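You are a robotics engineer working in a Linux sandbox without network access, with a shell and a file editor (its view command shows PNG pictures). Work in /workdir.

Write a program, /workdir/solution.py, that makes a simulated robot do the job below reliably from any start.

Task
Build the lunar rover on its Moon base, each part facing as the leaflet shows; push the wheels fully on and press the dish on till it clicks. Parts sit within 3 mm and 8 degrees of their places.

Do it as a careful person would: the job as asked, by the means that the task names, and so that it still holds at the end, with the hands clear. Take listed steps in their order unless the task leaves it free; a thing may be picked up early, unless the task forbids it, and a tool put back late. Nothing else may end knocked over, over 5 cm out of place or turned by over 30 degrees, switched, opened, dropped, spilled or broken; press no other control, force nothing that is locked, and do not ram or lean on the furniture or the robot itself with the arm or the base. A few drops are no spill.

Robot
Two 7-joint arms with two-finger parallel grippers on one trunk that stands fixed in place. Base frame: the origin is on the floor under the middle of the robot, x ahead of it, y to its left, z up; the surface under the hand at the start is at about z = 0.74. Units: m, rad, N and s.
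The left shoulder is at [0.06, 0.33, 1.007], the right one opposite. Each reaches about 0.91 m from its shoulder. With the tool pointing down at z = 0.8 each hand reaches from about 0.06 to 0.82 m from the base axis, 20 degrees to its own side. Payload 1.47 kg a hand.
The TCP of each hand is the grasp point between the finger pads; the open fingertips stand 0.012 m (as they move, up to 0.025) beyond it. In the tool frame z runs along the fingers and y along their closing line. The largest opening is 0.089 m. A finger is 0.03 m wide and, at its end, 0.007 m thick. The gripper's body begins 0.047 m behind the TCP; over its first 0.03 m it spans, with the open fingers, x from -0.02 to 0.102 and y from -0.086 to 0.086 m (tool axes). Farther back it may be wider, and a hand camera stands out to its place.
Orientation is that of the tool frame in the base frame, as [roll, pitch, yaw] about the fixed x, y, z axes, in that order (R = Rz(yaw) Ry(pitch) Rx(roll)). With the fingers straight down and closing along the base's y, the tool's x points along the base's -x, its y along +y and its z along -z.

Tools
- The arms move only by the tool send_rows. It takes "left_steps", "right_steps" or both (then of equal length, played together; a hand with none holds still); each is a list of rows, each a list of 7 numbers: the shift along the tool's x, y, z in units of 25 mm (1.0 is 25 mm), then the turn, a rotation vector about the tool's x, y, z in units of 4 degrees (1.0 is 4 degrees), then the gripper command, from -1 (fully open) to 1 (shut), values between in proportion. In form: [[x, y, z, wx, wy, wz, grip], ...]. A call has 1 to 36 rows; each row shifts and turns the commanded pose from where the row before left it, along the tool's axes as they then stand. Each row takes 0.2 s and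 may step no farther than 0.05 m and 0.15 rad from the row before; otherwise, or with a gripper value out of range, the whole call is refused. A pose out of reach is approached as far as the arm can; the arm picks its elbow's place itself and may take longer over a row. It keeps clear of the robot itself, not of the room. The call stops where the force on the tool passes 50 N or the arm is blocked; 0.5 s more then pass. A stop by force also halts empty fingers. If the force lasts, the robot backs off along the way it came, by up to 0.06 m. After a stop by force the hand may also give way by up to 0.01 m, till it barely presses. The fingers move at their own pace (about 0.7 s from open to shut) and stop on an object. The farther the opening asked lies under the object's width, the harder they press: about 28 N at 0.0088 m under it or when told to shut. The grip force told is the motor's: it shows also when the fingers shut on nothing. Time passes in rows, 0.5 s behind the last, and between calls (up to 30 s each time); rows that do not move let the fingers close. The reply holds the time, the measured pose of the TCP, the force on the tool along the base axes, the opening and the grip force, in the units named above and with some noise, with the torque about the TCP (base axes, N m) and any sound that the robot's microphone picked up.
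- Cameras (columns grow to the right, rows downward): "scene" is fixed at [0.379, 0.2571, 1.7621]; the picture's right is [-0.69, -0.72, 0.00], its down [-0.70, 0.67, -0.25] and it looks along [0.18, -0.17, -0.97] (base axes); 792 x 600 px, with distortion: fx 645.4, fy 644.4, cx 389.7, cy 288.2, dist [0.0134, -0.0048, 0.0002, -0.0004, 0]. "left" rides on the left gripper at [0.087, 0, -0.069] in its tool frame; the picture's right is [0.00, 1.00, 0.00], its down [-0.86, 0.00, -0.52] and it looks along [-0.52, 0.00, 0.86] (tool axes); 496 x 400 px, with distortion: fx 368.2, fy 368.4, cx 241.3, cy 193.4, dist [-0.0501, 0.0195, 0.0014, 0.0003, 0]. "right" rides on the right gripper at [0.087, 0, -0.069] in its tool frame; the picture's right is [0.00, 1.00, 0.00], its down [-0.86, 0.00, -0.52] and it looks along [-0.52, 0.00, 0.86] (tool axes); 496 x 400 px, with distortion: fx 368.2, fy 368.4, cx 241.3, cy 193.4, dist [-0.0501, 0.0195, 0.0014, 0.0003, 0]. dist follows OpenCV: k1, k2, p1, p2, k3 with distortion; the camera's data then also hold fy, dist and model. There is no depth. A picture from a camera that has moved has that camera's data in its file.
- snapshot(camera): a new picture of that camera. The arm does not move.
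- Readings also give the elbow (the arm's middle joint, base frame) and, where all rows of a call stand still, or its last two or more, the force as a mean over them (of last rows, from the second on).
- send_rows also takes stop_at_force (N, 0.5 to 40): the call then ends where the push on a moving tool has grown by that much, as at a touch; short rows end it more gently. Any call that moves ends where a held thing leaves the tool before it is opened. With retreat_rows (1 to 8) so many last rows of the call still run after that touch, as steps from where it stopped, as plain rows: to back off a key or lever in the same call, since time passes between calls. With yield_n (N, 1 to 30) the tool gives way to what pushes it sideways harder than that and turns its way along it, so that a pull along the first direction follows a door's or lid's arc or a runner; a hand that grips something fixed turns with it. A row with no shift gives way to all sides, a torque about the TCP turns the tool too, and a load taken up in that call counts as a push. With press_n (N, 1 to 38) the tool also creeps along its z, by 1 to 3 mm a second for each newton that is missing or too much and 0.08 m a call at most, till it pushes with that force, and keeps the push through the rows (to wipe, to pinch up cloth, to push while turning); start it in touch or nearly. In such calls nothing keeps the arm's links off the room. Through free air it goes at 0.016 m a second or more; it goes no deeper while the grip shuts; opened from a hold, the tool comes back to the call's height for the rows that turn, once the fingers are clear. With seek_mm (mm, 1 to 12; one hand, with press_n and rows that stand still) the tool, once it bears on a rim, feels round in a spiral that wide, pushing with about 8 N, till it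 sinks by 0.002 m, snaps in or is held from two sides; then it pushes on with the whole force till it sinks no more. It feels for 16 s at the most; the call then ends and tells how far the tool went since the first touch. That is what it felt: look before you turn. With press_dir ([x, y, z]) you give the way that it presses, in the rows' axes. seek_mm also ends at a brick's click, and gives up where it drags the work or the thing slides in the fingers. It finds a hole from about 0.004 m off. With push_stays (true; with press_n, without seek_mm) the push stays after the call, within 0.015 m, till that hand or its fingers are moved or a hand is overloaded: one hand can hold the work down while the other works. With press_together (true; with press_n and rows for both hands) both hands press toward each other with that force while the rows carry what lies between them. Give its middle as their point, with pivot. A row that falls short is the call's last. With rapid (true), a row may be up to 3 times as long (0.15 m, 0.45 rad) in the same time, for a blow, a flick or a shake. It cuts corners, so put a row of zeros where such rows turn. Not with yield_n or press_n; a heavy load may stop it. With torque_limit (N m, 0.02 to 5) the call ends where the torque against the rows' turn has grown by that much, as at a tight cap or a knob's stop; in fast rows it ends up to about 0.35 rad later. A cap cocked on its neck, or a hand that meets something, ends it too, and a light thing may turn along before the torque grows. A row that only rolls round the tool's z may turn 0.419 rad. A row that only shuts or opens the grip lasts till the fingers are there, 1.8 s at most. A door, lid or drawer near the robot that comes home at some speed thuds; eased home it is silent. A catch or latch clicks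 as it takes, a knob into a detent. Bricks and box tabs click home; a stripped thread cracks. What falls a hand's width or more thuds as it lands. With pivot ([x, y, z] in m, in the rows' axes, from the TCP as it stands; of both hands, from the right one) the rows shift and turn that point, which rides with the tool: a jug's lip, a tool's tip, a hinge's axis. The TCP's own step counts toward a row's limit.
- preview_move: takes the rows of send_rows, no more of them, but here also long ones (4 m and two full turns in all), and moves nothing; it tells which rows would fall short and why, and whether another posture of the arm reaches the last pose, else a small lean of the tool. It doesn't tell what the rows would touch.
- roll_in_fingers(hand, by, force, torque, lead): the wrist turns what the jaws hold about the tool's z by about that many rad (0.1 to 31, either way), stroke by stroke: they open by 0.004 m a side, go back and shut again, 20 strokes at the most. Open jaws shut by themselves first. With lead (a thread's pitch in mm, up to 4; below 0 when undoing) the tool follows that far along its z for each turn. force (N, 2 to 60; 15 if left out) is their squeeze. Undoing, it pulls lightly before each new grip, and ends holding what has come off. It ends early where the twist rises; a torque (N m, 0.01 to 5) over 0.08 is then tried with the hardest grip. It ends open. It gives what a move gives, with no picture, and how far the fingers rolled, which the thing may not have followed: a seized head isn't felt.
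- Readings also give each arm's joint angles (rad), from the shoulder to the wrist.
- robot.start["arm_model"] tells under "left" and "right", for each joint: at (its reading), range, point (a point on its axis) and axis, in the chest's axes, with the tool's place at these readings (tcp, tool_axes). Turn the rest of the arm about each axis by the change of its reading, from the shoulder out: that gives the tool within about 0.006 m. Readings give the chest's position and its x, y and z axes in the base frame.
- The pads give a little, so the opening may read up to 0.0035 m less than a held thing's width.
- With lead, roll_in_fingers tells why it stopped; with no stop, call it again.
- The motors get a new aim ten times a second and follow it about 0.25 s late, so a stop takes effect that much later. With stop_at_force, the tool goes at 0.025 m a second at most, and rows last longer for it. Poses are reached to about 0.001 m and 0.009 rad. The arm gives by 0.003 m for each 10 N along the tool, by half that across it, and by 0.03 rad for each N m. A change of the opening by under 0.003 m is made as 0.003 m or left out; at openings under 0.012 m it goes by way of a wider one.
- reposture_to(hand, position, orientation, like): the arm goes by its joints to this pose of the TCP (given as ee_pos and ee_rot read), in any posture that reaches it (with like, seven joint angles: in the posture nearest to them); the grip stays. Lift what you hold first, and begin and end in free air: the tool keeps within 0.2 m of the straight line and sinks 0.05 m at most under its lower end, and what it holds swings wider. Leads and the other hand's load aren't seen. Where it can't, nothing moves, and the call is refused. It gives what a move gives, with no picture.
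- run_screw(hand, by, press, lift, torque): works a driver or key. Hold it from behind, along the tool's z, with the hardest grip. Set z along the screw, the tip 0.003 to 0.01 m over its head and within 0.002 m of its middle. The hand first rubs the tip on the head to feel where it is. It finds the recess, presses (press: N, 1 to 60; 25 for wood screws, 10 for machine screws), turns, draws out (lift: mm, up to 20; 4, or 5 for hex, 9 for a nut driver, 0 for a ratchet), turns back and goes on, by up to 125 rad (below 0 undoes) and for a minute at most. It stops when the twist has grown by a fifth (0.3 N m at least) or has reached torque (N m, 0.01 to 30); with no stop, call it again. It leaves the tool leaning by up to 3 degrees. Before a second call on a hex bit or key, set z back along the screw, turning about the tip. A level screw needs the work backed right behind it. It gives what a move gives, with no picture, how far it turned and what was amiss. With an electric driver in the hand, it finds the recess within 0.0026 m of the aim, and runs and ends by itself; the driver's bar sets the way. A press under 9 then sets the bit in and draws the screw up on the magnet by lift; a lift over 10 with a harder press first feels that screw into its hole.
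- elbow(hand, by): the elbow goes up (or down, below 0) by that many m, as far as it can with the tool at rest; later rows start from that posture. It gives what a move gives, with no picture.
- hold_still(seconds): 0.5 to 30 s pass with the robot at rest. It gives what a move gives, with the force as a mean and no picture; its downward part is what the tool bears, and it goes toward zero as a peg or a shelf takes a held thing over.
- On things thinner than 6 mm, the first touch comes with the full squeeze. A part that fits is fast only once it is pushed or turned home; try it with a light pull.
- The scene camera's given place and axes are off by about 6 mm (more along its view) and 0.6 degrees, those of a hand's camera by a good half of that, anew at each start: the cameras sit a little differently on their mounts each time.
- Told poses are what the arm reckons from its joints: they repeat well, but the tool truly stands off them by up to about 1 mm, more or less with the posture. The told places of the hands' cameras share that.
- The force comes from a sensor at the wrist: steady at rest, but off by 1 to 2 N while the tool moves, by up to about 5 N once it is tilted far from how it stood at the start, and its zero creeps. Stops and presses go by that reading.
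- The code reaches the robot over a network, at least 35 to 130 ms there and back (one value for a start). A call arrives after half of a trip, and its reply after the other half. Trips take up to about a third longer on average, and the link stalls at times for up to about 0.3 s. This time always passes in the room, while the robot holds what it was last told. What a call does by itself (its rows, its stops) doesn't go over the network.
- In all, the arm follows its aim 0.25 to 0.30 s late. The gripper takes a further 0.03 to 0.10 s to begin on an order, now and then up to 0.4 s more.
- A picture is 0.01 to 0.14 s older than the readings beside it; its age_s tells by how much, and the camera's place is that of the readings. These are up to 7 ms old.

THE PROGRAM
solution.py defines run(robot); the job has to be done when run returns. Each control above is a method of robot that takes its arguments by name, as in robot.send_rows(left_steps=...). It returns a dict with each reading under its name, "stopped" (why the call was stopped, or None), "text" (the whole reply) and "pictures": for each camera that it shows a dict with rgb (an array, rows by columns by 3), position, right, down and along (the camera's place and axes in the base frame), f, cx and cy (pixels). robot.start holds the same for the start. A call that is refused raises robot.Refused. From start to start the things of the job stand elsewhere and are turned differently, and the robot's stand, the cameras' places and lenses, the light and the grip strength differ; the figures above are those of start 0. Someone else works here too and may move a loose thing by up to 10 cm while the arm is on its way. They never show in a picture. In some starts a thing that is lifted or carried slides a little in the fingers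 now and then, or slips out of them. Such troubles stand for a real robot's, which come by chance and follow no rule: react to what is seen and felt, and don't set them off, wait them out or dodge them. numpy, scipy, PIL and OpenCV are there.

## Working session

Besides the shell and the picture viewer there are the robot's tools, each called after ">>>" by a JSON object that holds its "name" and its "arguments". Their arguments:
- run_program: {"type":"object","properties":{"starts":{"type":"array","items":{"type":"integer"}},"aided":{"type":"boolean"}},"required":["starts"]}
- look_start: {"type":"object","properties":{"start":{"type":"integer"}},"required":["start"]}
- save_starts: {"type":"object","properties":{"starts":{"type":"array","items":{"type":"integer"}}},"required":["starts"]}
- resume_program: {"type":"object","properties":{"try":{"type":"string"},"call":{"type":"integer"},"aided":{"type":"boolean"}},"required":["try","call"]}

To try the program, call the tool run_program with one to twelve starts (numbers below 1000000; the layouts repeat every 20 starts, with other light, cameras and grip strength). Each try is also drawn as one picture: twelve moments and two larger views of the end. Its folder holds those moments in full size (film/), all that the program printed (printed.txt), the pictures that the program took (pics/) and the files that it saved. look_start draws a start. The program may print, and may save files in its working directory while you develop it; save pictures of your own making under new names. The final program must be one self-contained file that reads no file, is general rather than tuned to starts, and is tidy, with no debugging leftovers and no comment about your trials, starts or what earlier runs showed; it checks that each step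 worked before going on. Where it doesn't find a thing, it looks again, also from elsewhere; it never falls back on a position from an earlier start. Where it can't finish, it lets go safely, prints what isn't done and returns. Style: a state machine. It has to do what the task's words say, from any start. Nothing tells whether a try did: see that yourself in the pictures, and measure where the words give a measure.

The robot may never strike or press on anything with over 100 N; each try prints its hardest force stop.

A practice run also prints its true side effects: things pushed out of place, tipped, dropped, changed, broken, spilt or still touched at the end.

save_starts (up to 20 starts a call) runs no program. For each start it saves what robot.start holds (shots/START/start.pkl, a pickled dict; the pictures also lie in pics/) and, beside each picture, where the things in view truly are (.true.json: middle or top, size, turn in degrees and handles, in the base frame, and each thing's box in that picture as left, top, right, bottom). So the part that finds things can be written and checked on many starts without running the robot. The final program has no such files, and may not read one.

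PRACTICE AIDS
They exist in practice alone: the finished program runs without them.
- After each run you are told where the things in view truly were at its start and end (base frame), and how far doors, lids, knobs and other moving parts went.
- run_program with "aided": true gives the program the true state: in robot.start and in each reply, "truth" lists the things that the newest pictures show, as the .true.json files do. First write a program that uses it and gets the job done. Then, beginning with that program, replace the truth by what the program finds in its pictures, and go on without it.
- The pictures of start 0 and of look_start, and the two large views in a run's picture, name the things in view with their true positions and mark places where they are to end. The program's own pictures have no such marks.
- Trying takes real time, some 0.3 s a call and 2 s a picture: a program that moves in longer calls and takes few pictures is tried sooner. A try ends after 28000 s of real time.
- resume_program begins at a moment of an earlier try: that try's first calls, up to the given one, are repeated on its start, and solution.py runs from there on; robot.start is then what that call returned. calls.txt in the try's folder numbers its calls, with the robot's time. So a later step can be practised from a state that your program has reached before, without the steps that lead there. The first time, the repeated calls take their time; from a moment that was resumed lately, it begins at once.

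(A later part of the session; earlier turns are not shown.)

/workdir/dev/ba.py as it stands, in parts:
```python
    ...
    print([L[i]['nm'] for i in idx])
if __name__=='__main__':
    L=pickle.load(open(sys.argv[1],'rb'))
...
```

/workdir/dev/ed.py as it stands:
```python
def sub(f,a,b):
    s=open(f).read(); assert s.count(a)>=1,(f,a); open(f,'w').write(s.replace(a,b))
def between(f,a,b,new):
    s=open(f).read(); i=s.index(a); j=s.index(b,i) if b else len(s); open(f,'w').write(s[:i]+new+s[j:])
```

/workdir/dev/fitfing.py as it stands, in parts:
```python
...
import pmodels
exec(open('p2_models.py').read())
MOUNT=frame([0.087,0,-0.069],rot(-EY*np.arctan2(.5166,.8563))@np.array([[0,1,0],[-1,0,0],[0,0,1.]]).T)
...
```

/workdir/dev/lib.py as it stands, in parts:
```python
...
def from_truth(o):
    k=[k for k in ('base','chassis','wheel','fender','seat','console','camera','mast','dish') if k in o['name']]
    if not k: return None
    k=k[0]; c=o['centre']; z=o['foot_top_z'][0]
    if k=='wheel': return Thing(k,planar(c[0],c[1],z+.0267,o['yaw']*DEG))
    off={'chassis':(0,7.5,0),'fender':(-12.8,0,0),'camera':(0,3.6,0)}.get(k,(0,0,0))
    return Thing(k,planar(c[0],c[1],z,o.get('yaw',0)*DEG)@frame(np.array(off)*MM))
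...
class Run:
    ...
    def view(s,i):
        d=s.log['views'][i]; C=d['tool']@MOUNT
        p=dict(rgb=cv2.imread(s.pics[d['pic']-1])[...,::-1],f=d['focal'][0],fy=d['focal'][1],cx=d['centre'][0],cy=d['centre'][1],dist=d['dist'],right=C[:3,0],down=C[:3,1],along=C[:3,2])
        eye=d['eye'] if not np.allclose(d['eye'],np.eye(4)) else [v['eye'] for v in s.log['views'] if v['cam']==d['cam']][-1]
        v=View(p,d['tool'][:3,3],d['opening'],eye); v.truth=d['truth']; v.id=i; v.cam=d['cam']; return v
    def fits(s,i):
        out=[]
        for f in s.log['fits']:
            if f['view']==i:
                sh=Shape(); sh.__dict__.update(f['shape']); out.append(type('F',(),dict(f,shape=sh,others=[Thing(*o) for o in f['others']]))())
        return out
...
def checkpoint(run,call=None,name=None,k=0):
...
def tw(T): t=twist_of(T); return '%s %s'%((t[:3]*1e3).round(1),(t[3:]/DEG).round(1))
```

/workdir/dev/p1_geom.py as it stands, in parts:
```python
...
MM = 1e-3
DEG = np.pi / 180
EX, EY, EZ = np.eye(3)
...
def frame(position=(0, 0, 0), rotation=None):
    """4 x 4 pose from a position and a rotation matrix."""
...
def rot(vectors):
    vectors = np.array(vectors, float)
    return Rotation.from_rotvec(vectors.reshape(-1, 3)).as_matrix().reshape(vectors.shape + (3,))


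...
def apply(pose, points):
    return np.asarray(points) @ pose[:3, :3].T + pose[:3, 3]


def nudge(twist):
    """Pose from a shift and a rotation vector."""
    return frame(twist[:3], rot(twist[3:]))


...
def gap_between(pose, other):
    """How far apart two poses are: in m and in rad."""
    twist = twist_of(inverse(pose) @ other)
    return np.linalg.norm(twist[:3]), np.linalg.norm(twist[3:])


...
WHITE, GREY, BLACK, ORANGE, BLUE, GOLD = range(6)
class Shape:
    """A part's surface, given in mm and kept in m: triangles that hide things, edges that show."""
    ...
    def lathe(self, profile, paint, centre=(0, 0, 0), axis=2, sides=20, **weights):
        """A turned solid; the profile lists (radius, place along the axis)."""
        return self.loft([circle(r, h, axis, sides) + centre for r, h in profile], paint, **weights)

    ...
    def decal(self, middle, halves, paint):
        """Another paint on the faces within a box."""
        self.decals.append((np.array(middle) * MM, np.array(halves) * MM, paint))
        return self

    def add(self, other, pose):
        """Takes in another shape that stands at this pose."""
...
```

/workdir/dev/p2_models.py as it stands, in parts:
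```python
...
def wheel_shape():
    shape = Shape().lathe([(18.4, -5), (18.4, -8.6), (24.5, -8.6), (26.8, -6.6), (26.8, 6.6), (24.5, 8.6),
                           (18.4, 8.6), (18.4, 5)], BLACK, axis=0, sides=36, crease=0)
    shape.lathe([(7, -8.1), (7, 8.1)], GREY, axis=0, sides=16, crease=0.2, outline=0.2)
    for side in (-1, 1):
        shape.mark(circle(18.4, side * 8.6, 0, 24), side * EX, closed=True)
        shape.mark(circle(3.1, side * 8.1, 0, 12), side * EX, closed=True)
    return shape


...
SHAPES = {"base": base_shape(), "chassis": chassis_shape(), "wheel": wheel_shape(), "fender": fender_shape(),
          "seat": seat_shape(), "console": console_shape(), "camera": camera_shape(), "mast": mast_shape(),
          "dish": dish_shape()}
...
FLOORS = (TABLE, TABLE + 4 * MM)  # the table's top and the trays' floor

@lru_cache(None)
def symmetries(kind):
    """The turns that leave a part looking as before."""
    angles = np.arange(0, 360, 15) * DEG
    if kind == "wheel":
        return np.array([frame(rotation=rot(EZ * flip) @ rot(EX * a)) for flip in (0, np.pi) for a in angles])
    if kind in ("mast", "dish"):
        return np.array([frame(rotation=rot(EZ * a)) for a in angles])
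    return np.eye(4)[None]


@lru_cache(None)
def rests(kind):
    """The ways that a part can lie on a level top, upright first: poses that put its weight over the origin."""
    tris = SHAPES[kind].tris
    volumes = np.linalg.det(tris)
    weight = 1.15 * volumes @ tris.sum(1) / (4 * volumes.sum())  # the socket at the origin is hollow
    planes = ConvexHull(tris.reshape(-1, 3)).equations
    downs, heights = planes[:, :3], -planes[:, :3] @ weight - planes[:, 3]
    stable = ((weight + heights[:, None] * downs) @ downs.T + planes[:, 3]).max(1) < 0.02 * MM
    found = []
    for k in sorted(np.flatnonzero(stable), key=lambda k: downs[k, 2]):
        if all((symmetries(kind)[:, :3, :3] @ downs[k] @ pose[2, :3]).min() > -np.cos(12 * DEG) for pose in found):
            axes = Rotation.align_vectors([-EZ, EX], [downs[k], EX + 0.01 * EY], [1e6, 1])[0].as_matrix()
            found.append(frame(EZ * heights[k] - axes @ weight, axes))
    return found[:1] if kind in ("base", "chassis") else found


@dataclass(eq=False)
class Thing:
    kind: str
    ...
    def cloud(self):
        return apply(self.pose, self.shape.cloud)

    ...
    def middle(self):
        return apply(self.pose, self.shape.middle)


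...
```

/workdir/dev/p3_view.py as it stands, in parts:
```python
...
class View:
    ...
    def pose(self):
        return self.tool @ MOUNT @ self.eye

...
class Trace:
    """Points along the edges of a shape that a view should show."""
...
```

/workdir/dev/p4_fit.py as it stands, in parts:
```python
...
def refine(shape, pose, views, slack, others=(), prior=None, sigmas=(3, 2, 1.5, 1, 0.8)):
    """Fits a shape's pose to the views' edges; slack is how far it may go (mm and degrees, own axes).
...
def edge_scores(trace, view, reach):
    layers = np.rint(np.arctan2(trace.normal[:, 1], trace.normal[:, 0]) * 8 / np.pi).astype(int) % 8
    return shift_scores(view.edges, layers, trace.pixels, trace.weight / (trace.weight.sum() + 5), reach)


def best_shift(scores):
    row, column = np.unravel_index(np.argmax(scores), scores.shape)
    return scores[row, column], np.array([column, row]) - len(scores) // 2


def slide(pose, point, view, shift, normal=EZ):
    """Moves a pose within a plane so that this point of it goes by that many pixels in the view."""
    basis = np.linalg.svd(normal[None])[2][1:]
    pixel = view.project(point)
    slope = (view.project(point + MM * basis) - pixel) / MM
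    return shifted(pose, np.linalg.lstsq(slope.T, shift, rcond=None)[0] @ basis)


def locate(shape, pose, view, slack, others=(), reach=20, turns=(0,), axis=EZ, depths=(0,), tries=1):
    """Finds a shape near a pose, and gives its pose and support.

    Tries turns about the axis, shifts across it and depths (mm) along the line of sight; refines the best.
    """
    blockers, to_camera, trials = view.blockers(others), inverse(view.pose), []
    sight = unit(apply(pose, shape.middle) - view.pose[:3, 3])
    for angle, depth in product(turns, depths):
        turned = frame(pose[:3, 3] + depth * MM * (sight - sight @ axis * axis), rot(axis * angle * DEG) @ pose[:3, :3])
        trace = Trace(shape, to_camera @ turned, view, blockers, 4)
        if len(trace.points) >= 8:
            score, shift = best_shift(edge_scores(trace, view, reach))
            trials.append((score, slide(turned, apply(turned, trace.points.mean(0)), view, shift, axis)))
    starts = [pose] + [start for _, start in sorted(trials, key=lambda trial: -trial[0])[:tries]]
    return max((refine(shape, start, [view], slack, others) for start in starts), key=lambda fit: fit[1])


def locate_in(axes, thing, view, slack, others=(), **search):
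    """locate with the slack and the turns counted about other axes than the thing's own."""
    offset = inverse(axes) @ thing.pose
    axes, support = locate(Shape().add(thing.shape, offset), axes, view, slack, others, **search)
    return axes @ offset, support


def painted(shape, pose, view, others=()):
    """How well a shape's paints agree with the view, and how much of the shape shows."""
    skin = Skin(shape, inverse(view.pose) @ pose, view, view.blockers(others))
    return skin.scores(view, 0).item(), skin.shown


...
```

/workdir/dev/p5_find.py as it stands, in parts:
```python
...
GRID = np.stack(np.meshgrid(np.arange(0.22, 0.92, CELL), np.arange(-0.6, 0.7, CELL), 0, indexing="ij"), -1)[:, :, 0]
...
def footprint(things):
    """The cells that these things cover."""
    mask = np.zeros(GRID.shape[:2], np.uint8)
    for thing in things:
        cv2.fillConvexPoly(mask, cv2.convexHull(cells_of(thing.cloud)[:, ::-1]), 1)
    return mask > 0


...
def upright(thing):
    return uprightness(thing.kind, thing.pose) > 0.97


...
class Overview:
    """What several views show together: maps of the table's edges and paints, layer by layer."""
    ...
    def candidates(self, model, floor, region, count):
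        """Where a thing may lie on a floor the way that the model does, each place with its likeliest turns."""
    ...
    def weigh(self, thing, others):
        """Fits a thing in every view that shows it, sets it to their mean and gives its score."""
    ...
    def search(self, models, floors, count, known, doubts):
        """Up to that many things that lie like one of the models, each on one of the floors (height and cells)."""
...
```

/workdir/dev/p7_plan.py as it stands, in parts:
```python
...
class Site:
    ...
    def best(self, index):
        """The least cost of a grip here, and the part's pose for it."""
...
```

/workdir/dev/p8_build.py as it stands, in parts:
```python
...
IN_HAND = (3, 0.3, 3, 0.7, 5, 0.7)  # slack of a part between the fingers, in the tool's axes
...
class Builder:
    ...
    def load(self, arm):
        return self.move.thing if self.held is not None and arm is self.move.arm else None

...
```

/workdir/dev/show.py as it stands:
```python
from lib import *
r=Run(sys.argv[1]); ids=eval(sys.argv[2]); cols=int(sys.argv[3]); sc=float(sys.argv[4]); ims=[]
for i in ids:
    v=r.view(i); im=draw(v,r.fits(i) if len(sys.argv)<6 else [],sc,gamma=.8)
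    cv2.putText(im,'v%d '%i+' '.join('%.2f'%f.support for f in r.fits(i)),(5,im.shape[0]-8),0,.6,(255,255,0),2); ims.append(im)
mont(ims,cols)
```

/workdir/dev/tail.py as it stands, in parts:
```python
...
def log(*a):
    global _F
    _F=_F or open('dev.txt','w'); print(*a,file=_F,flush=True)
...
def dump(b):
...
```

View /workdir/pics/m.png

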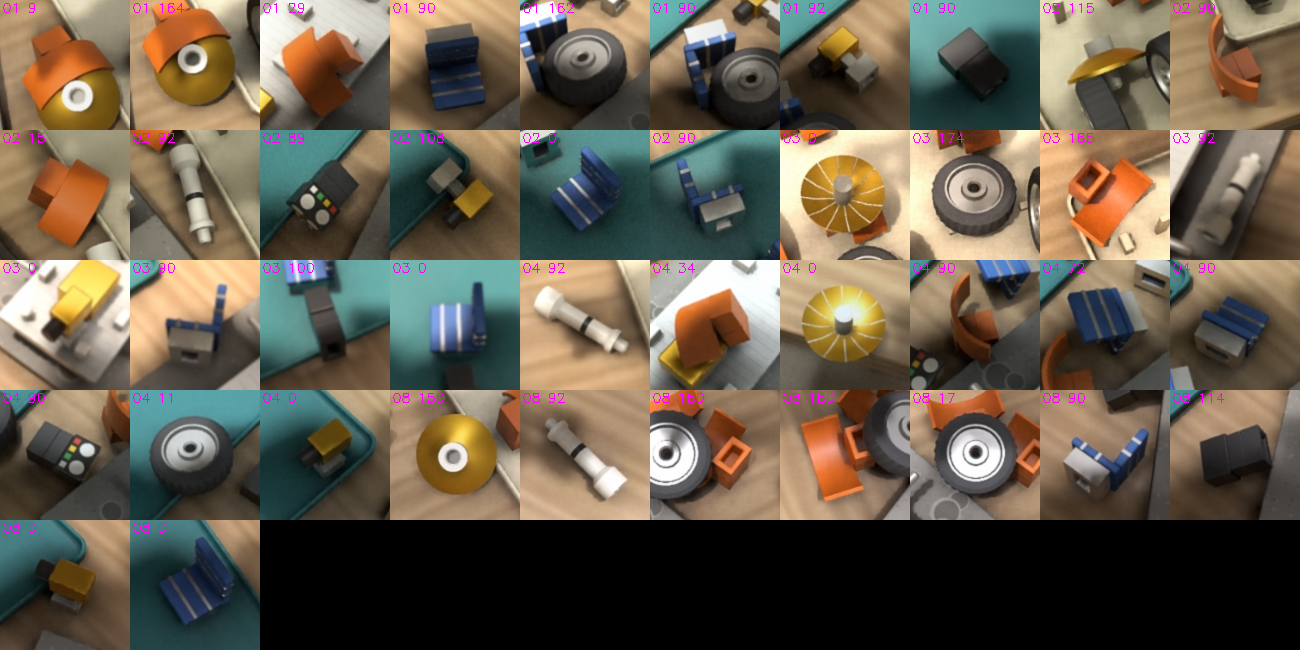

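```bash
cd /workdir/dev; python3 - <<'E'
from ed import *
sub('p2_models.py','''    shape.lathe([(7, -8.1), (7, 8.1)], GREY, axis=0, sides=16, crease=0.2, outline=0.2)
''','''    shape.lathe([(7, -8.1), (7, 8.1)], GREY, axis=0, sides=16, crease=0.2, outline=0.2)
    shape.decal((0, 0, 0), (5.1, 19, 19), GREY, within=18.3)
''') if 0 else None
sub('p2_models.py','''    shape.lathe([(7, -8.1), (7, 8.1)], GREY, axis=0, sides=16, crease=0.2, outline=0.2)
''','''    shape.lathe([(7, -8.1), (7, 8.1)], GREY, axis=0, sides=16, crease=0.2, outline=0.2)
    for halves in ((17.5, 6), (13.5, 13.5), (6, 17.5)):
        shape.decal((0, 0, 0), (5.1, *halves), GREY)
''')
sub('p2_models.py','''@dataclass(eq=False)
class Thing:''','''@lru_cache(None)
def attitudes(kind):
    """Tilts near enough together for all the ways that a part can lie against things: poses that stand on z = 0."""
    count, found = (2000 if kind == "chassis" else 110), []
    for k in range(count // 50 if kind == "chassis" else count):
        height = 1 - 2 * k / (count - 1)
        up = np.r_[np.sqrt(1 - height ** 2) * np.array([np.cos(2.39996 * k), np.sin(2.39996 * k)]), height]
        if all((symmetries(kind)[:, :3, :3] @ up @ pose[2, :3]).max() < 1 - 3 / count for pose in found):
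            axes = levelling(up)
            found.append(frame(-EZ * (SHAPES[kind].cloud @ up).min(), axes))
    return found


@dataclass(eq=False)
class Thing:''')
sub('p2_models.py','''            axes = Rotation.align_vectors([-EZ, EX], [downs[k], EX + 0.01 * EY], [1e6, 1])[0].as_matrix()
''','''            axes = levelling(-downs[k])
''')
sub('p2_models.py','''@lru_cache(None)
def rests(kind):''','''def levelling(up):
    """A turn that brings this direction straight up."""
    return Rotation.align_vectors([EZ, EX], [up, EX + 0.01 * EY], [1e6, 1])[0].as_matrix()


@lru_cache(None)
def rests(kind):''')
E
cat > t_any.py <<'E'
from lib import *
def examine(thing,views,others,N=14):
    O=Overview(views); shape=thing.shape
    region=np.linalg.norm(GRID[...,:2]-thing.middle[:2],axis=2)<.02
    low=thing.cloud[:,2].min()
    trials=[]
    for a in attitudes(thing.kind):
        m=Thing(thing.kind,a)
        for fl in FL:
            trials+=sorted(O.candidates(m,fl,region,1),key=lambda t:-t[0])[:2]
    trials.sort(key=lambda t:-t[0]); fits=[]
    for sc,t in trials[:N]:
        off=inverse(frame(t.middle))@t.pose
        p,q=refine(Shape().add(shape,off),frame(t.middle),views,(4,4,4,10,10,10),others,sigmas=(4,3,2,2,1.5,1,.8))
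        p=p@off; ag=np.mean([painted(shape,p,v,others)[0] for v in views])
        fits.append((q*(.3+.7*ag),q,ag,sc,p))
    return sorted(fits,key=lambda f:-f[0]),np.argmax([f[0] for f in fits])
out=[]
for n in sys.argv[1:]:
    r=Run('021_start'+n); b=checkpoint(r,name='choose')
    for o,ids in r.log['close']:
        k=from_truth(o).kind; c=np.array(o['centre']); V=[r.view(i) for i in ids]; t0=time.time()
        FL=(.742,.754) if c[2]<.78 else (.766,.778,.79)
        th=Thing(k,frame(c+(.004,-.003,0)-SHAPES[k].middle))
        F,rank=examine(th,V,[b.base]+b.built); t=Thing(k,F[0][4])
        tilt=np.degrees(np.arccos(np.clip(t.pose[2,0 if k=='wheel' else 2],-1,1)))
        print(n,k,o.get('tilt'),'-> %.0f'%tilt,'err',((t.middle-c)*1e3).round(),'score %.2f sup %.2f paint %.2f coarse %.2f'%F[0][:4],'rank',rank,'%.0fs'%(time.time()-t0),flush=True)
        out.append((n,o,ids,k,t.pose))
pickle.dump(out,open('/tmp/any_%s.pkl'%sys.argv[1],'wb'))
E
python3 -c "
from lib import *
for k in SHAPES: print(k,len(attitudes(k)))
"; (timeout 570 python3 t_any.py 301 302 308 > /tmp/a1.txt 2>&1 & timeout 570 python3 t_any.py 303 304 > /tmp/a2.txt 2>&1; wait); cat /tmp/a1.txt /tmp/a2.txt
```

```text
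base 108
chassis 39
wheel 6
fender 108
seat 108
console 108
camera 108
mast 13
dish 13
301 fender 9 -> 10 err [ 1.  1. -2.] score 0.60 sup 0.61 paint 0.98 coarse 0.18 rank 3 5s
301 dish 164 -> 164 err [ 1.  0. -1.] score 0.34 sup 0.47 paint 0.59 coarse 0.13 rank 2 2s
301 fender 29 -> 29 err [ 0. -0. -1.] score 0.70 sup 0.72 paint 0.95 coarse 0.23 rank 0 7s
301 seat 90 -> 91 err [ 1. -0.  3.] score 0.31 sup 0.40 paint 0.70 coarse 0.17 rank 1 6s
301 wheel 162 -> 18 err [ 0. -0. -1.] score 0.69 sup 0.74 paint 0.91 coarse 0.29 rank 2 1s
301 seat 90 -> 90 err [-0.  0. -1.] score 0.53 sup 0.68 paint 0.69 coarse 0.23 rank 0 6s
301 camera 92 -> 93 err [ 0. -0. -1.] score 0.54 sup 0.65 paint 0.76 coarse 0.20 rank 0 4s
301 console 90 -> 90 err [-0. -0. -1.] score 0.46 sup 0.71 paint 0.50 coarse 0.13 rank 4 5s
302 dish 115 -> 115 err [ 1. -0. -1.] score 0.47 sup 0.54 paint 0.82 coarse 0.16 rank 0 1s
302 fender 90 -> 87 err [-0. -0. -1.] score 0.34 sup 0.38 paint 0.88 coarse 0.18 rank 0 5s
302 fender 15 -> 15 err [-0. -0. -1.] score 0.62 sup 0.62 paint 0.99 coarse 0.23 rank 0 5s
302 mast 92 -> 92 err [ 0.  0. -1.] score 0.47 sup 0.58 paint 0.74 coarse 0.14 rank 0 1s
302 console 89 -> 90 err [-0. -0.  0.] score 0.66 sup 0.72 paint 0.88 coarse 0.19 rank 6 5s
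302 camera 108 -> 108 err [-0.  1. -1.] score 0.74 sup 0.78 paint 0.92 coarse 0.25 rank 0 5s
302 seat 0 -> 1 err [ 0. -0. -0.] score 0.52 sup 0.65 paint 0.72 coarse 0.23 rank 0 7s
302 seat 90 -> 90 err [-1.  0. -1.] score 0.50 sup 0.58 paint 0.79 coarse 0.19 rank 0 6s
308 dish 150 -> 150 err [-0. -0. -2.] score 0.69 sup 0.76 paint 0.87 coarse 0.22 rank 0 1s
308 mast 92 -> 91 err [ 1. -1. -2.] score 0.65 sup 0.74 paint 0.82 coarse 0.17 rank 4 1s
308 fender 180 -> 0 err [ 0. -1. -2.] score 0.33 sup 0.48 paint 0.56 coarse 0.15 rank 0 5s
308 fender 180 -> 178 err [ 1. -1. -2.] score 0.66 sup 0.69 paint 0.93 coarse 0.20 rank 3 5s
308 wheel 17 -> 17 err [ 1. -1. -2.] score 0.75 sup 0.79 paint 0.92 coarse 0.28 rank 4 1s
308 seat 90 -> 89 err [-1. -1. -2.] score 0.60 sup 0.72 paint 0.77 coarse 0.25 rank 0 6s
308 console 114 -> 114 err [ 0. -1. -2.] score 0.71 sup 0.74 paint 0.94 coarse 0.18 rank 3 5s
308 camera 0 -> 1 err [-0. -0. -2.] score 0.57 sup 0.64 paint 0.84 coarse 0.19 rank 0 4s
308 seat 0 -> 0 err [-0. -1. -2.] score 0.54 sup 0.65 paint 0.76 coarse 0.28 rank 0 7s
303 dish 0 -> 0 err [ 1.  0. -2.] score 0.64 sup 0.79 paint 0.74 coarse 0.14 rank 11 2s
303 wheel 174 -> 175 err [ 0.  0. -1.] score 0.74 sup 0.79 paint 0.91 coarse 0.39 rank 0 1s
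303 fender 165 -> 165 err [ 0.  1. -1.] score 0.72 sup 0.73 paint 0.99 coarse 0.29 rank 0 5s
303 mast 92 -> 92 err [ 0. -0. -0.] score 0.18 sup 0.53 paint 0.06 coarse 0.05 rank 0 1s
303 camera 0 -> 1 err [ 1. -1. -1.] score 0.45 sup 0.53 paint 0.77 coarse 0.21 rank 0 6s
303 seat 90 -> 89 err [ 1. -1. -1.] score 0.43 sup 0.53 paint 0.73 coarse 0.19 rank 0 6s
303 console 100 -> 101 err [ 1.  0. -1.] score 0.48 sup 0.59 paint 0.73 coarse 0.13 rank 4 5s
303 seat 0 -> 0 err [ 2.  0. -0.] score 0.42 sup 0.51 paint 0.74 coarse 0.21 rank 0 7s
304 mast 92 -> 92 err [ 2.  1. -1.] score 0.58 sup 0.66 paint 0.82 coarse 0.13 rank 1 1s
304 fender 34 -> 34 err [-1.  0. -1.] score 0.55 sup 0.57 paint 0.95 coarse 0.20 rank 0 7s
304 dish 0 -> 0 err [ 0.  0. -1.] score 0.46 sup 0.55 paint 0.76 coarse 0.15 rank 4 2s
304 fender 90 -> 90 err [ 0. -0. -0.] score 0.50 sup 0.57 paint 0.81 coarse 0.17 rank 0 5s
304 seat 72 -> 72 err [ 0.  0. -1.] score 0.48 sup 0.55 paint 0.82 coarse 0.21 rank 1 7s
304 seat 90 -> 91 err [0. 0. 0.] score 0.46 sup 0.52 paint 0.83 coarse 0.17 rank 1 6s
304 console 90 -> 91 err [-0.  0.  0.] score 0.46 sup 0.57 paint 0.73 coarse 0.17 rank 0 5s
304 wheel 11 -> 15 err [-0. -0. -0.] score 0.51 sup 0.56 paint 0.87 coarse 0.31 rank 0 1s
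304 camera 0 -> 0 err [-0.  0. -1.] score 0.56 sup 0.61 paint 0.89 coarse 0.35 rank 0 4s
```

```bash
cd /workdir/dev; cat > t_lead.py <<'E'
from lib import *
A=[a for f in glob.glob('/tmp/any_*.pkl') for a in pickle.load(open(f,'rb'))]
for n in sys.argv[1:]:
    r=Run('021_start'+n); b=checkpoint(r,name='choose'); i0=min(i for _,ids in r.log['close'] for i in ids)-8
    V=[r.view(i) for i in range(i0,i0+8)]; O=Overview(V); standing=[b.base]+b.built; t0=time.time()
    T={}
    for v in V:
        for o in v.truth:
            t=from_truth(o)
            if t: T[(t.kind,tuple(np.round(o['centre'],2)))]=(t.kind,np.array(o['centre']),o.get('tilt',0))
    for kind in ("wheel", "fender", "seat", "dish", "camera", "console", "mast"):
        free, floors = ~footprint(standing[2:]), []
        for carrier, top in reversed(list(zip(standing, (15 * MM, 33.7 * MM)))):
            floors.append((carrier.pose[2, 3] + top, free & footprint([carrier])))
            free &= ~footprint([carrier])
        models=[Thing(kind,q) for q in [np.eye(4)]*(kind=='fender')+rests(kind)]
        F=O.search(models,floors+[(FLOORS[1],free)],8,standing,[]); s=''
        for t in F:
            d,k,tilt=min(((np.linalg.norm((c-t.middle)[:2]),k,tl) for k,c,tl in T.values()),key=lambda x:x[0])
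            s+=' %s%.2f%s'%('' if upright(t) else '!',O.weigh(t,standing),'(OK%d)'%tilt if d<.016 and k==kind else '(%s)'%k[:3] if d<.03 else '(%.0f,%.0f)'%tuple(t.middle[:2]*100))
        print(n,kind,len({tuple(np.round(c*50)) for k,c,_ in T.values() if k==kind}),s,flush=True)
E
(timeout 570 python3 t_lead.py 301 302 308 > /tmp/a1.txt 2>&1 & timeout 570 python3 t_lead.py 303 304 > /tmp/a2.txt 2>&1; wait); cat /tmp/a1.txt /tmp/a2.txt
```

```text
301 wheel 4  0.77(OK90) 0.79(OK90) 0.76(OK90) !0.40(OK162) 0.25(48,0) 0.20(85,11) 0.20(59,-4) 0.23(51,11)
301 fender 4  0.68(OK0) 0.69(OK0) 0.50(OK9) !0.49(OK29)
301 seat 2  !0.60(OK90) !0.49(OK90) 0.24(74,54) 0.18(83,50) 0.28(76,66) 0.18(68,53) !0.24(81,52) 0.24(85,55)
301 dish 1  0.22(69,-41) !0.30(OK164) !0.27(whe) !0.24(78,-44) !0.18(whe)
301 camera 1  !0.44(OK92) !0.32(whe) !0.26(whe) 0.16(64,-40) !0.26(dis) !0.27(sea) !0.27(whe) 0.12(73,-43)
301 console 1  !0.45(whe) 0.30(sea) !0.38(OK90) 0.19(66,2) 0.21(dis) !0.22(62,-4) 0.18(46,-14)
301 mast 1  0.27(dis) !0.23(sea) !0.20(con) !0.18(81,38) !0.17(84,6)
302 wheel 4  0.76(OK90) 0.78(OK90) 0.73(OK90) 0.59(OK87) 0.45(53,-5) 0.20(69,64) 0.15(70,52) 0.14(76,56)
302 fender 4  0.69(OK0) 0.70(OK0) 0.51(OK15) !0.54(OK90)
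302 seat 2  0.57(OK0) !0.53(OK90) 0.27(70,67) 0.24(67,54) 0.24(82,60) 0.23(80,55) 0.22(68,57) !0.24(75,52)
302 dish 1  0.20(64,-41) !0.24(73,-44) !0.19(whe)
302 camera 1  !0.54(OK108) !0.26(whe) !0.26(whe) !0.30(whe) 0.16(59,-40) !0.25(whe) !0.21(con) !0.23(dis)
302 console 1  0.33(sea) !0.44(whe) !0.41(OK89) !0.32(whe) 0.30(48,14) 0.27(mas) 0.29(OK89) 0.20(cam)
302 mast 1  !0.56(OK92) 0.21(mas) 0.20(sea) !0.18(sea) !0.15(66,60) !0.20(con)
308 wheel 4  0.77(OK90) 0.79(OK90) 0.79(OK90) !0.44(OK17) 0.27(84,9) 0.16(45,10) 0.16(48,-1) 0.16(60,2)
308 fender 4  0.70(OK0) 0.67(OK0) !0.45(OK180) !0.31(OK180)
308 seat 2  0.54(OK0) !0.55(OK90) 0.29(86,54) 0.19(83,50) 0.23(72,54) 0.25(80,53) 0.19(75,54) 0.23(68,53)
308 dish 1  !0.57(OK150) 0.23(69,-41) !0.29(78,-44) !0.25(whe) !0.18(whe) !0.19(whe)
308 camera 1  0.55(OK0) !0.31(whe) 0.16(64,-40) !0.27(dis) !0.26(whe) !0.25(whe) 0.13(72,-44) 0.14(73,-44)
308 console 1  !0.45(OK114) 0.30(sea) 0.22(47,5) 0.12(74,-8) 0.09(74,-6) 0.16(45,7)
308 mast 1  !0.49(OK92) !0.27(82,4) !0.27(sea) !0.18(fen) !0.20(dis)
303 wheel 4  0.70(OK90) 0.67(OK90) 0.66(OK91) !0.64(OK174) 0.24(72,37) 0.22(mas) 0.15(80,42) 0.16(75,22)
303 fender 4  0.69(OK0) 0.57(OK0) !0.46(OK165) !0.23(fen)
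303 seat 2  0.36(OK0) 0.21(59,64) !0.41(OK90) 0.17(58,68) !0.22(55,16) !0.18(69,61) !0.14(72,23) 0.17(72,64)
303 dish 1  0.17(54,-31) !0.26(63,-35) !0.29(whe) !0.30(dis) !0.21(57,-44) !0.16(whe)
303 camera 1  !0.33(OK0) !0.29(whe) !0.29(dis) !0.27(whe) !0.27(whe) 0.16(50,-31) !0.21(sea) !0.22(83,43)
303 console 1  0.25(55,17) 0.33(whe) 0.25(sea) !0.35(whe) 0.23(cam) 0.20(cam) 0.18(sea) !0.35(OK100)
303 mast 1  0.43(whe) !0.28(cam) !0.18(sea) !0.16(54,16)
304 wheel 4  0.76(OK90) 0.75(OK90) 0.72(OK90) !0.46(OK11) 0.26(51,14) 0.21(con) 0.26(56,13) 0.17(65,-2)
304 fender 4  0.68(OK0) 0.68(OK0) !0.46(OK90) !0.36(OK34) !0.18(79,16)
304 seat 2  !0.48(OK72) 0.24(80,53) !0.32(OK90) 0.17(68,53) !0.19(48,25) !0.20(49,13) !0.21(whe) 0.21(83,51)
304 dish 1  0.48(OK0) 0.25(whe) 0.21(69,-41) !0.23(78,-44)
304 camera 1  0.51(OK0) !0.29(whe) 0.19(sea) !0.27(whe) !0.24(whe) 0.16(74,-43) !0.20(52,9) !0.20(63,-1)
304 console 1  !0.66(OK90) 0.28(67,18) !0.30(61,-1) 0.21(mas) 0.18(66,6) 0.17(mas)
304 mast 1  !0.58(OK92) !0.19(65,1) !0.16(45,-12) !0.17(whe) !0.20(con) !0.15(sea) !0.22(85,46)
```

```bash
cd /workdir/dev; python3 - <<'E'
from ed import *
between('p4_fit.py','def locate(','def locate_in','''def locate(shape, pose, view, slack, others=(), reach=20, turns=(0,), axis=EZ, shifts=(np.zeros(3),), tries=1):
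    """Finds a shape near a pose, and gives its pose and support.

    Tries these shifts and turns about the axis, each up to reach pixels across it; refines the best.
    """
    blockers, to_camera, trials = view.blockers(others), inverse(view.pose), []
    for angle, offset in product(turns, shifts):
        turned = frame(pose[:3, 3] + offset, rot(axis * angle * DEG) @ pose[:3, :3])
        trace = Trace(shape, to_camera @ turned, view, blockers, 4)
        if len(trace.points) >= 8:
            score, shift = best_shift(edge_scores(trace, view, reach))
            trials.append((score, slide(turned, apply(turned, trace.points.mean(0)), view, shift, axis)))
    starts = [pose] + [start for _, start in sorted(trials, key=lambda trial: -trial[0])[:tries]]
    return max((refine(shape, start, [view], slack, others) for start in starts), key=lambda fit: fit[1])


''')
E
cat > t_held2.py <<'E'
from lib import *
for n,vid in (('021_start306',10),('019_start225',None)):
    r=Run(n); f=[f for f in r.log['fits'] if f['who']=='measure_held' and vid in(None,f['view'])][0]
    v=r.view(f['view']); sh=Shape(); sh.__dict__.update(f['shape']); P=f['prior']
    for step,reach in ((4,16),(5,24)):
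        t0=time.time()
        shifts=[(P[:3,0]*x+P[:3,2]*z)*step*MM for x in range(-2,3) for z in range(-2,5)]
        p,q=locate(sh,P,v,IN_HAND,reach=reach,turns=range(-30,31,5),axis=P[:3,1],shifts=shifts,tries=6); print(n,f['view'],'%.2f'%q,tw(inverse(P)@p),'%.0fs'%(time.time()-t0))
E
python3 t_held2.py
```

```text
021_start306 10 0.37 [-1.  -0.1  6.8] [ 0.1 -2.2 -0.1] 3s
021_start306 10 0.65 [ 0.4 -0.1  9.1] [ 0.2  0.4 -0.3] 5s
019_start225 10 0.22 [ 6.1 -0.1 -6.1] [-0.3  0.7  0.2] 3s
019_start225 10 0.16 [ 37.1   0.  -67. ] [-0.1 -5.2  0.2] 5s
```

```bash
cd /workdir/dev; python3 show.py 019_start225 "[9,10]" 2 1; grep -v "^   #" ../runs/019_start225/dev.txt | head -14 | cut -c1-200
```

```text
#0 t0 r0 SURVEY chassis 
   base [670.6 124.8 740. ] [ 0.   0.  78.9] chas(614,426,770) whee(552,-263,771) whee(537,-114,771) whee(542,-163,771) whee(547,-213,771) fend(727,-171,758)! fend(633,-180,758)! fend(626,-108,758)! f
#43 t0 r123 CHOOSE chassis 
#43 t0 r123 APPROACH chassis left [622. 427. 744.] cost 3.3 w85 lean 0/0 roll 183/7
   v8 closer chassis score 0.72 moved [ 0.  -0.1  0.3] [0.1 0.  0. ]
#53 t0 r151 GRASP chassis 
   v9 grasp sup 0.64 moved [-0.2  0.  -0.1] [ 0.2 -0.1 -0. ]
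#59 t0 r162 CARRY chassis 
#70 t108 r185 ALIGN chassis 
   v10 measure_held sup 0.18 moved [-2.2  0.2 -0.1] [-0.1 35.5 -0.1]
!! SETBACK not seen in the fingers
#72 t0 r191 PUT_ASIDE chassis 
#83 t130 r219 SET_DOWN chassis 
!! SETBACK no table felt under it
```

View /workdir/pics/m.png

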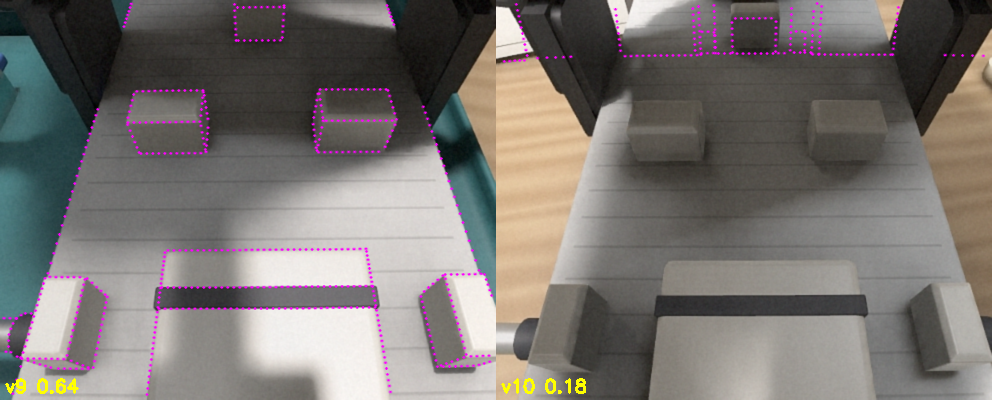

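```bash
cd /workdir/dev; cat > t_held2.py <<'E'
from lib import *
for n,vid in (('021_start306',10),('019_start225',None)):
    r=Run(n); f=[f for f in r.log['fits'] if f['who']=='measure_held' and vid in(None,f['view'])][0]
    v=r.view(f['view']); sh=Shape(); sh.__dict__.update(f['shape']); P=f['prior']
    for sig in ((3,2,1.5,1,.8),(8,6,4,3,2,1.5,1,.8)):
        print(n,sig,' '.join('%d:%.2f'%(z,refine(sh,P@frame((0,0,z*MM)),[v],IN_HAND,sigmas=sig)[1]) for z in range(-2,15)))
    print(' '.join('%d:%.2f'%(z,best_shift(edge_scores(Trace(sh,inverse(v.pose)@P@frame((0,0,z*MM)),v,v.blockers(),4),v,6))[0]) for z in range(-2,15)))
    p,q=max((refine(sh,P@frame((0,0,z*MM)),[v],IN_HAND,sigmas=sig) for z in range(12)),key=lambda x:x[1]); print(q,tw(inverse(P)@p))
E
python3 t_held2.py
```

```text
021_start306 (3, 2, 1.5, 1, 0.8) -2:0.24 -1:0.24 0:0.22 1:0.08 2:0.11 3:0.11 4:0.10 5:0.13 6:0.33 7:0.61 8:0.62 9:0.62 10:0.65 11:0.65 12:0.45 13:0.25 14:0.17
021_start306 (8, 6, 4, 3, 2, 1.5, 1, 0.8) -2:0.22 -1:0.24 0:0.24 1:0.23 2:0.18 3:0.30 4:0.62 5:0.63 6:0.63 7:0.63 8:0.63 9:0.63 10:0.65 11:0.65 12:0.65 13:0.65 14:0.65
-2:0.18 -1:0.17 0:0.18 1:0.18 2:0.09 3:0.07 4:0.12 5:0.31 6:0.38 7:0.43 8:0.52 9:0.54 10:0.46 11:0.39 12:0.35 13:0.32 14:0.25
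0.6518439979137857 [ 0.4 -0.1  9.1] [ 0.2  0.4 -0.3]
019_start225 (3, 2, 1.5, 1, 0.8) -2:0.12 -1:0.13 0:0.12 1:0.51 2:0.63 3:0.63 4:0.63 5:0.63 6:0.60 7:0.28 8:0.12 9:0.11 10:0.12 11:0.09 12:0.18 13:0.18 14:0.18
019_start225 (8, 6, 4, 3, 2, 1.5, 1, 0.8) -2:0.26 -1:0.63 0:0.63 1:0.63 2:0.63 3:0.63 4:0.63 5:0.63 6:0.63 7:0.63 8:0.63 9:0.63 10:0.13 11:0.18 12:0.18 13:0.19 14:0.18
-2:0.09 -1:0.12 0:0.23 1:0.37 2:0.44 3:0.54 4:0.49 5:0.41 6:0.36 7:0.32 8:0.21 9:0.11 10:0.09 11:0.14 12:0.15 13:0.15 14:0.16
0.6327381145534422 [0.1 0.1 3.3] [-0.2 -0.1  0.1]
```

```bash
cd /workdir/dev; python3 - <<'E'
from ed import *
sub('p4_fit.py','np.linalg.lstsq(slope.T, shift, rcond=None)','np.linalg.lstsq(slope.T, shift, rcond=0.15)')
E
cat > t_held2.py <<'E'
from lib import *
def search(sh,P,v,far):
    step=3 if far else 2
    shifts=[(P[:3,0]*x+P[:3,2]*z)*step*MM for x in ((-3,0,3) if far else (0,)) for z in (range(-3,6) if far else range(-3,4))]
    return locate(sh,P,v,IN_HAND,reach=16,turns=range(-36,37,4) if far else range(-6,7,2),axis=P[:3,1],shifts=shifts,tries=5 if far else 3)
if __name__=='__main__':
  for n,vid in (('021_start306',10),('019_start225',None)):
    r=Run(n); f=[f for f in r.log['fits'] if f['who']=='measure_held' and vid in(None,f['view'])][0]
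    v=r.view(f['view']); sh=Shape(); sh.__dict__.update(f['shape']); P=f['prior']
    for far in (0,1):
        t0=time.time(); p,q=search(sh,P,v,far); print(n,f['view'],'%.2f'%q,tw(inverse(P)@p),'%.0fs'%(time.time()-t0))
  # pretended slides on real pictures
  rng=np.random.default_rng(0)
  for n in sys.argv[1:]:
    r=Run(n); seen=set()
    for f in r.log['fits']:
        if f['who']!='measure_held' or f['view'] in seen or f['view']-1 in seen: continue
        seen.add(f['view']); v=r.view(f['view']); sh=Shape(); sh.__dict__.update(f['shape']); T=f['pose']
        d=np.array([rng.uniform(-4,4),0,rng.uniform(2,10),0,rng.uniform(-15,15),0]); P=T@inverse(nudge(d*np.repeat((MM,DEG),3)))
        res=[refine(sh,P,[v],IN_HAND),search(sh,P,v,0),search(sh,P,v,1)]
        print(n[-3:],len(sh.tris),'true %.2f'%f['support'],d[[0,2,4]].round(),' | '.join('%.2f %.1f %.0f'%(q,gap_between(T,p)[0]*1e3,gap_between(T,p)[1]/DEG) for p,q in res),flush=True)
E
(python3 t_held2.py 020_start247 > /tmp/a1.txt & python3 t_held2.py 020_start245 | tail -n +5 > /tmp/a2.txt; wait); cat /tmp/a1.txt /tmp/a2.txt
```

```text
021_start306 10 0.49 [0.4 0.1 8.7] [ 0.1  0.4 -0.2] 1s
021_start306 10 0.62 [ 0.3 -0.   8.9] [ 0.2  0.3 -0.3] 12s
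019_start225 10 0.63 [0.1 0.1 3.2] [-0.2 -0.2  0.1] 2s
019_start225 10 0.63 [0.1 0.1 3.3] [-0.2 -0.1  0.1] 13s
247 720 true 0.65 [  1.   4. -14.] 0.13 4.8 14 | 0.15 1.0 8 | 0.65 0.0 0
247 720 true 0.65 [-4.  9. 12.] 0.09 9.4 12 | 0.22 13.5 10 | 0.43 3.0 0
247 640 true 0.76 [1. 8. 1.] 0.18 5.7 3 | 0.76 0.0 0 | 0.76 0.0 0
247 640 true 0.73 [  3.   9. -15.] 0.11 10.2 11 | 0.19 5.0 22 | 0.73 0.0 0
247 640 true 0.68 [3. 2. 7.] 0.41 4.0 7 | 0.67 0.0 0 | 0.67 0.0 0
247 640 true 0.68 [-3.  9.  1.] 0.16 10.1 4 | 0.67 0.1 0 | 0.68 0.0 0
247 152 true 0.76 [ -2.   5. -14.] 0.44 6.9 9 | 0.70 0.2 0 | 0.76 0.0 0
247 152 true 0.83 [-3.  7.  4.] 0.43 5.0 8 | 0.83 0.0 0 | 0.83 0.0 0
247 152 true 0.73 [ 1.  5. 15.] 0.23 6.0 13 | 0.43 3.7 7 | 0.72 0.0 0
247 152 true 0.68 [4. 7. 5.] 0.16 8.2 7 | 0.68 0.0 0 | 0.68 0.0 0
247 152 true 0.81 [  2.   5. -11.] 0.45 5.0 9 | 0.81 0.0 0 | 0.81 0.0 0
247 48 true 0.71 [ 2.  6. -6.] 0.55 5.6 2 | 0.71 0.1 0 | 0.71 0.1 0
247 48 true 0.68 [-0.  9. 13.] 0.26 7.8 14 | 0.58 4.8 12 | 0.69 0.2 0
247 32 true 0.68 [-1.  7. -5.] 0.23 8.2 8 | 0.68 0.0 0 | 0.68 0.0 0
247 112 true 0.74 [ 1.  5. -3.] 0.32 5.1 6 | 0.74 0.2 1 | 0.74 0.2 1
247 320 true 0.72 [3. 4. 4.] 0.32 6.3 4 | 0.72 0.1 0 | 0.72 0.2 0
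247 592 true 0.77 [-3.  9.  9.] 0.35 6.0 12 | 0.51 2.0 2 | 0.77 0.0 0
245 720 true 0.62 [  1.   4. -14.] 0.11 4.7 14 | 0.21 9.4 18 | 0.62 0.1 0
245 720 true 0.61 [-4.  9. 12.] 0.08 8.7 11 | 0.17 12.6 9 | 0.53 0.7 1
245 640 true 0.79 [1. 8. 1.] 0.19 6.4 3 | 0.79 0.0 0 | 0.79 0.0 0
245 640 true 0.78 [  3.   9. -15.] 0.16 9.5 14 | 0.24 2.7 11 | 0.78 0.0 0
245 640 true 0.76 [3. 2. 7.] 0.42 3.7 8 | 0.76 0.0 0 | 0.76 0.0 0
245 640 true 0.74 [-3.  9.  1.] 0.28 10.4 5 | 0.74 0.0 0 | 0.74 0.0 0
245 152 true 0.87 [ -2.   5. -14.] 0.38 2.5 13 | 0.63 1.4 3 | 0.86 0.0 0
245 152 true 0.73 [-3.  7.  4.] 0.42 4.6 7 | 0.73 0.0 0 | 0.73 0.0 0
245 152 true 0.78 [ 1.  5. 15.] 0.25 5.8 13 | 0.61 0.1 0 | 0.78 0.0 0
245 152 true 0.81 [4. 7. 5.] 0.21 8.1 4 | 0.81 0.0 0 | 0.81 0.0 0
245 152 true 0.79 [  2.   5. -11.] 0.52 3.3 6 | 0.80 0.0 0 | 0.79 0.0 0
245 152 true 0.82 [ 2.  6. -6.] 0.24 4.6 2 | 0.82 0.1 0 | 0.82 0.1 0
245 48 true 0.74 [-0.  9. 13.] 0.38 4.9 14 | 0.64 2.7 9 | 0.74 0.0 0
245 48 true 0.71 [-1.  7. -5.] 0.35 6.8 13 | 0.71 0.0 0 | 0.71 0.1 0
245 32 true 0.76 [ 1.  5. -3.] 0.26 7.6 7 | 0.76 0.0 0 | 0.76 0.0 0
245 112 true 0.79 [3. 4. 4.] 0.37 5.1 3 | 0.79 0.1 0 | 0.79 0.1 0
245 112 true 0.73 [-3.  9.  9.] 0.45 5.2 7 | 0.72 0.2 1 | 0.72 0.2 0
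245 152 true 0.83 [ -2.   9. -13.] 0.40 5.5 15 | 0.83 0.0 0 | 0.83 0.0 0
245 152 true 0.80 [-1.  3. -1.] 0.80 0.0 0 | 0.80 0.0 0 | 0.80 0.0 0
245 320 true 0.59 [  2.   4. -13.] 0.18 7.2 13 | 0.36 0.8 6 | 0.68 1.1 8
245 320 true 0.63 [ -1.   4. -12.] 0.26 5.2 12 | 0.60 1.2 9 | 0.63 0.0 0
245 320 true 0.63 [1. 4. 5.] 0.33 5.3 8 | 0.63 0.3 1 | 0.62 0.5 0
245 152 true 0.79 [-2. 10. -4.] 0.24 7.7 4 | 0.78 0.0 0 | 0.79 0.1 0
245 152 true 0.81 [-3.  7. 13.] 0.27 5.3 13 | 0.82 0.0 0 | 0.81 0.0 0
```

```bash
cd /workdir/dev
grep -n "depths\|shifts" p[0-9]_*.py | cut -c1-170; grep -n "def " p8_build.py | cut -c1-70 | tr '\n' ' '
```

```text
p4_fit.py:79:def locate(shape, pose, view, slack, others=(), reach=20, turns=(0,), axis=EZ, shifts=(np.zeros(3),), tries=1):
p4_fit.py:82:    Tries these shifts and turns about the axis, each up to reach pixels across it; refines the best.
p4_fit.py:85:    for angle, offset in product(turns, shifts):
p6_arm.py:201:def push(arms, shifts, rows=1):
p6_arm.py:204:             for arm, shift in zip(arms, shifts)}
p8_build.py:192:                            axis=pads[:3, 1], depths=np.arange(-3, 4) * step, tries=3)
15:    def __init__(self, robot): 28:    def run(self): 37:    def setback(self, reason, state): 44:    def give_up(self, thing, reason): 54:    def built(self): 57:    def things(self, but=None): 60:    def room(self, but=None): 63:    def by_rover(self, thing): 66:    def host(self, place): 70:    def goal(self, place): 73:    def seat(self, place): 77:    def way(self, place): 80:    def error(self, place, pose): 89:    def rover(self, kinds): 97:    def move_rover(self, pose): 102:    def forget(self, place): 110:    def other(self, arm): 115:    def load(self, arm): 118:    def headroom(self, arm, pose, top): 125:    def travel(self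, arm, goal, back=EZ): 138:    def make_way(self, arm): 143:    def look_from(self, arm, tool): 149:    def tool_for(self, back): 156:    def let_go(self): 169:    def find_rover(self, view, slack, others=()): 177:    def measure_rover(self, view, others=()): 183:    def measure_held(self, view): 201:    def measure_host(self, view): 218:    def judge(self, place, views): 228:    def site(self, arm, place, options, but): 232:    def sources(self, things): 236:    def targets(self, place): 239:    def blocker(self, place): 246:    def asides(self, kind, rest): 258:    def plan_relay(self, place, sources): 274:    def replan(self, targets): 285:    def survey(self): 312:    def choose(self): 341:    def approach(self): 361:    def grasp(self): 389:    def carry(self): 401:    def align(self): 427:    def insert(self): 450:    def draw_back(self): 461:    def release(self): 474:    def put_aside(self): 492:    def set_down(self): 508:    def press(self): 526:    def inspect(self): 554:    def finish(self): 565:def run(robot): 
```

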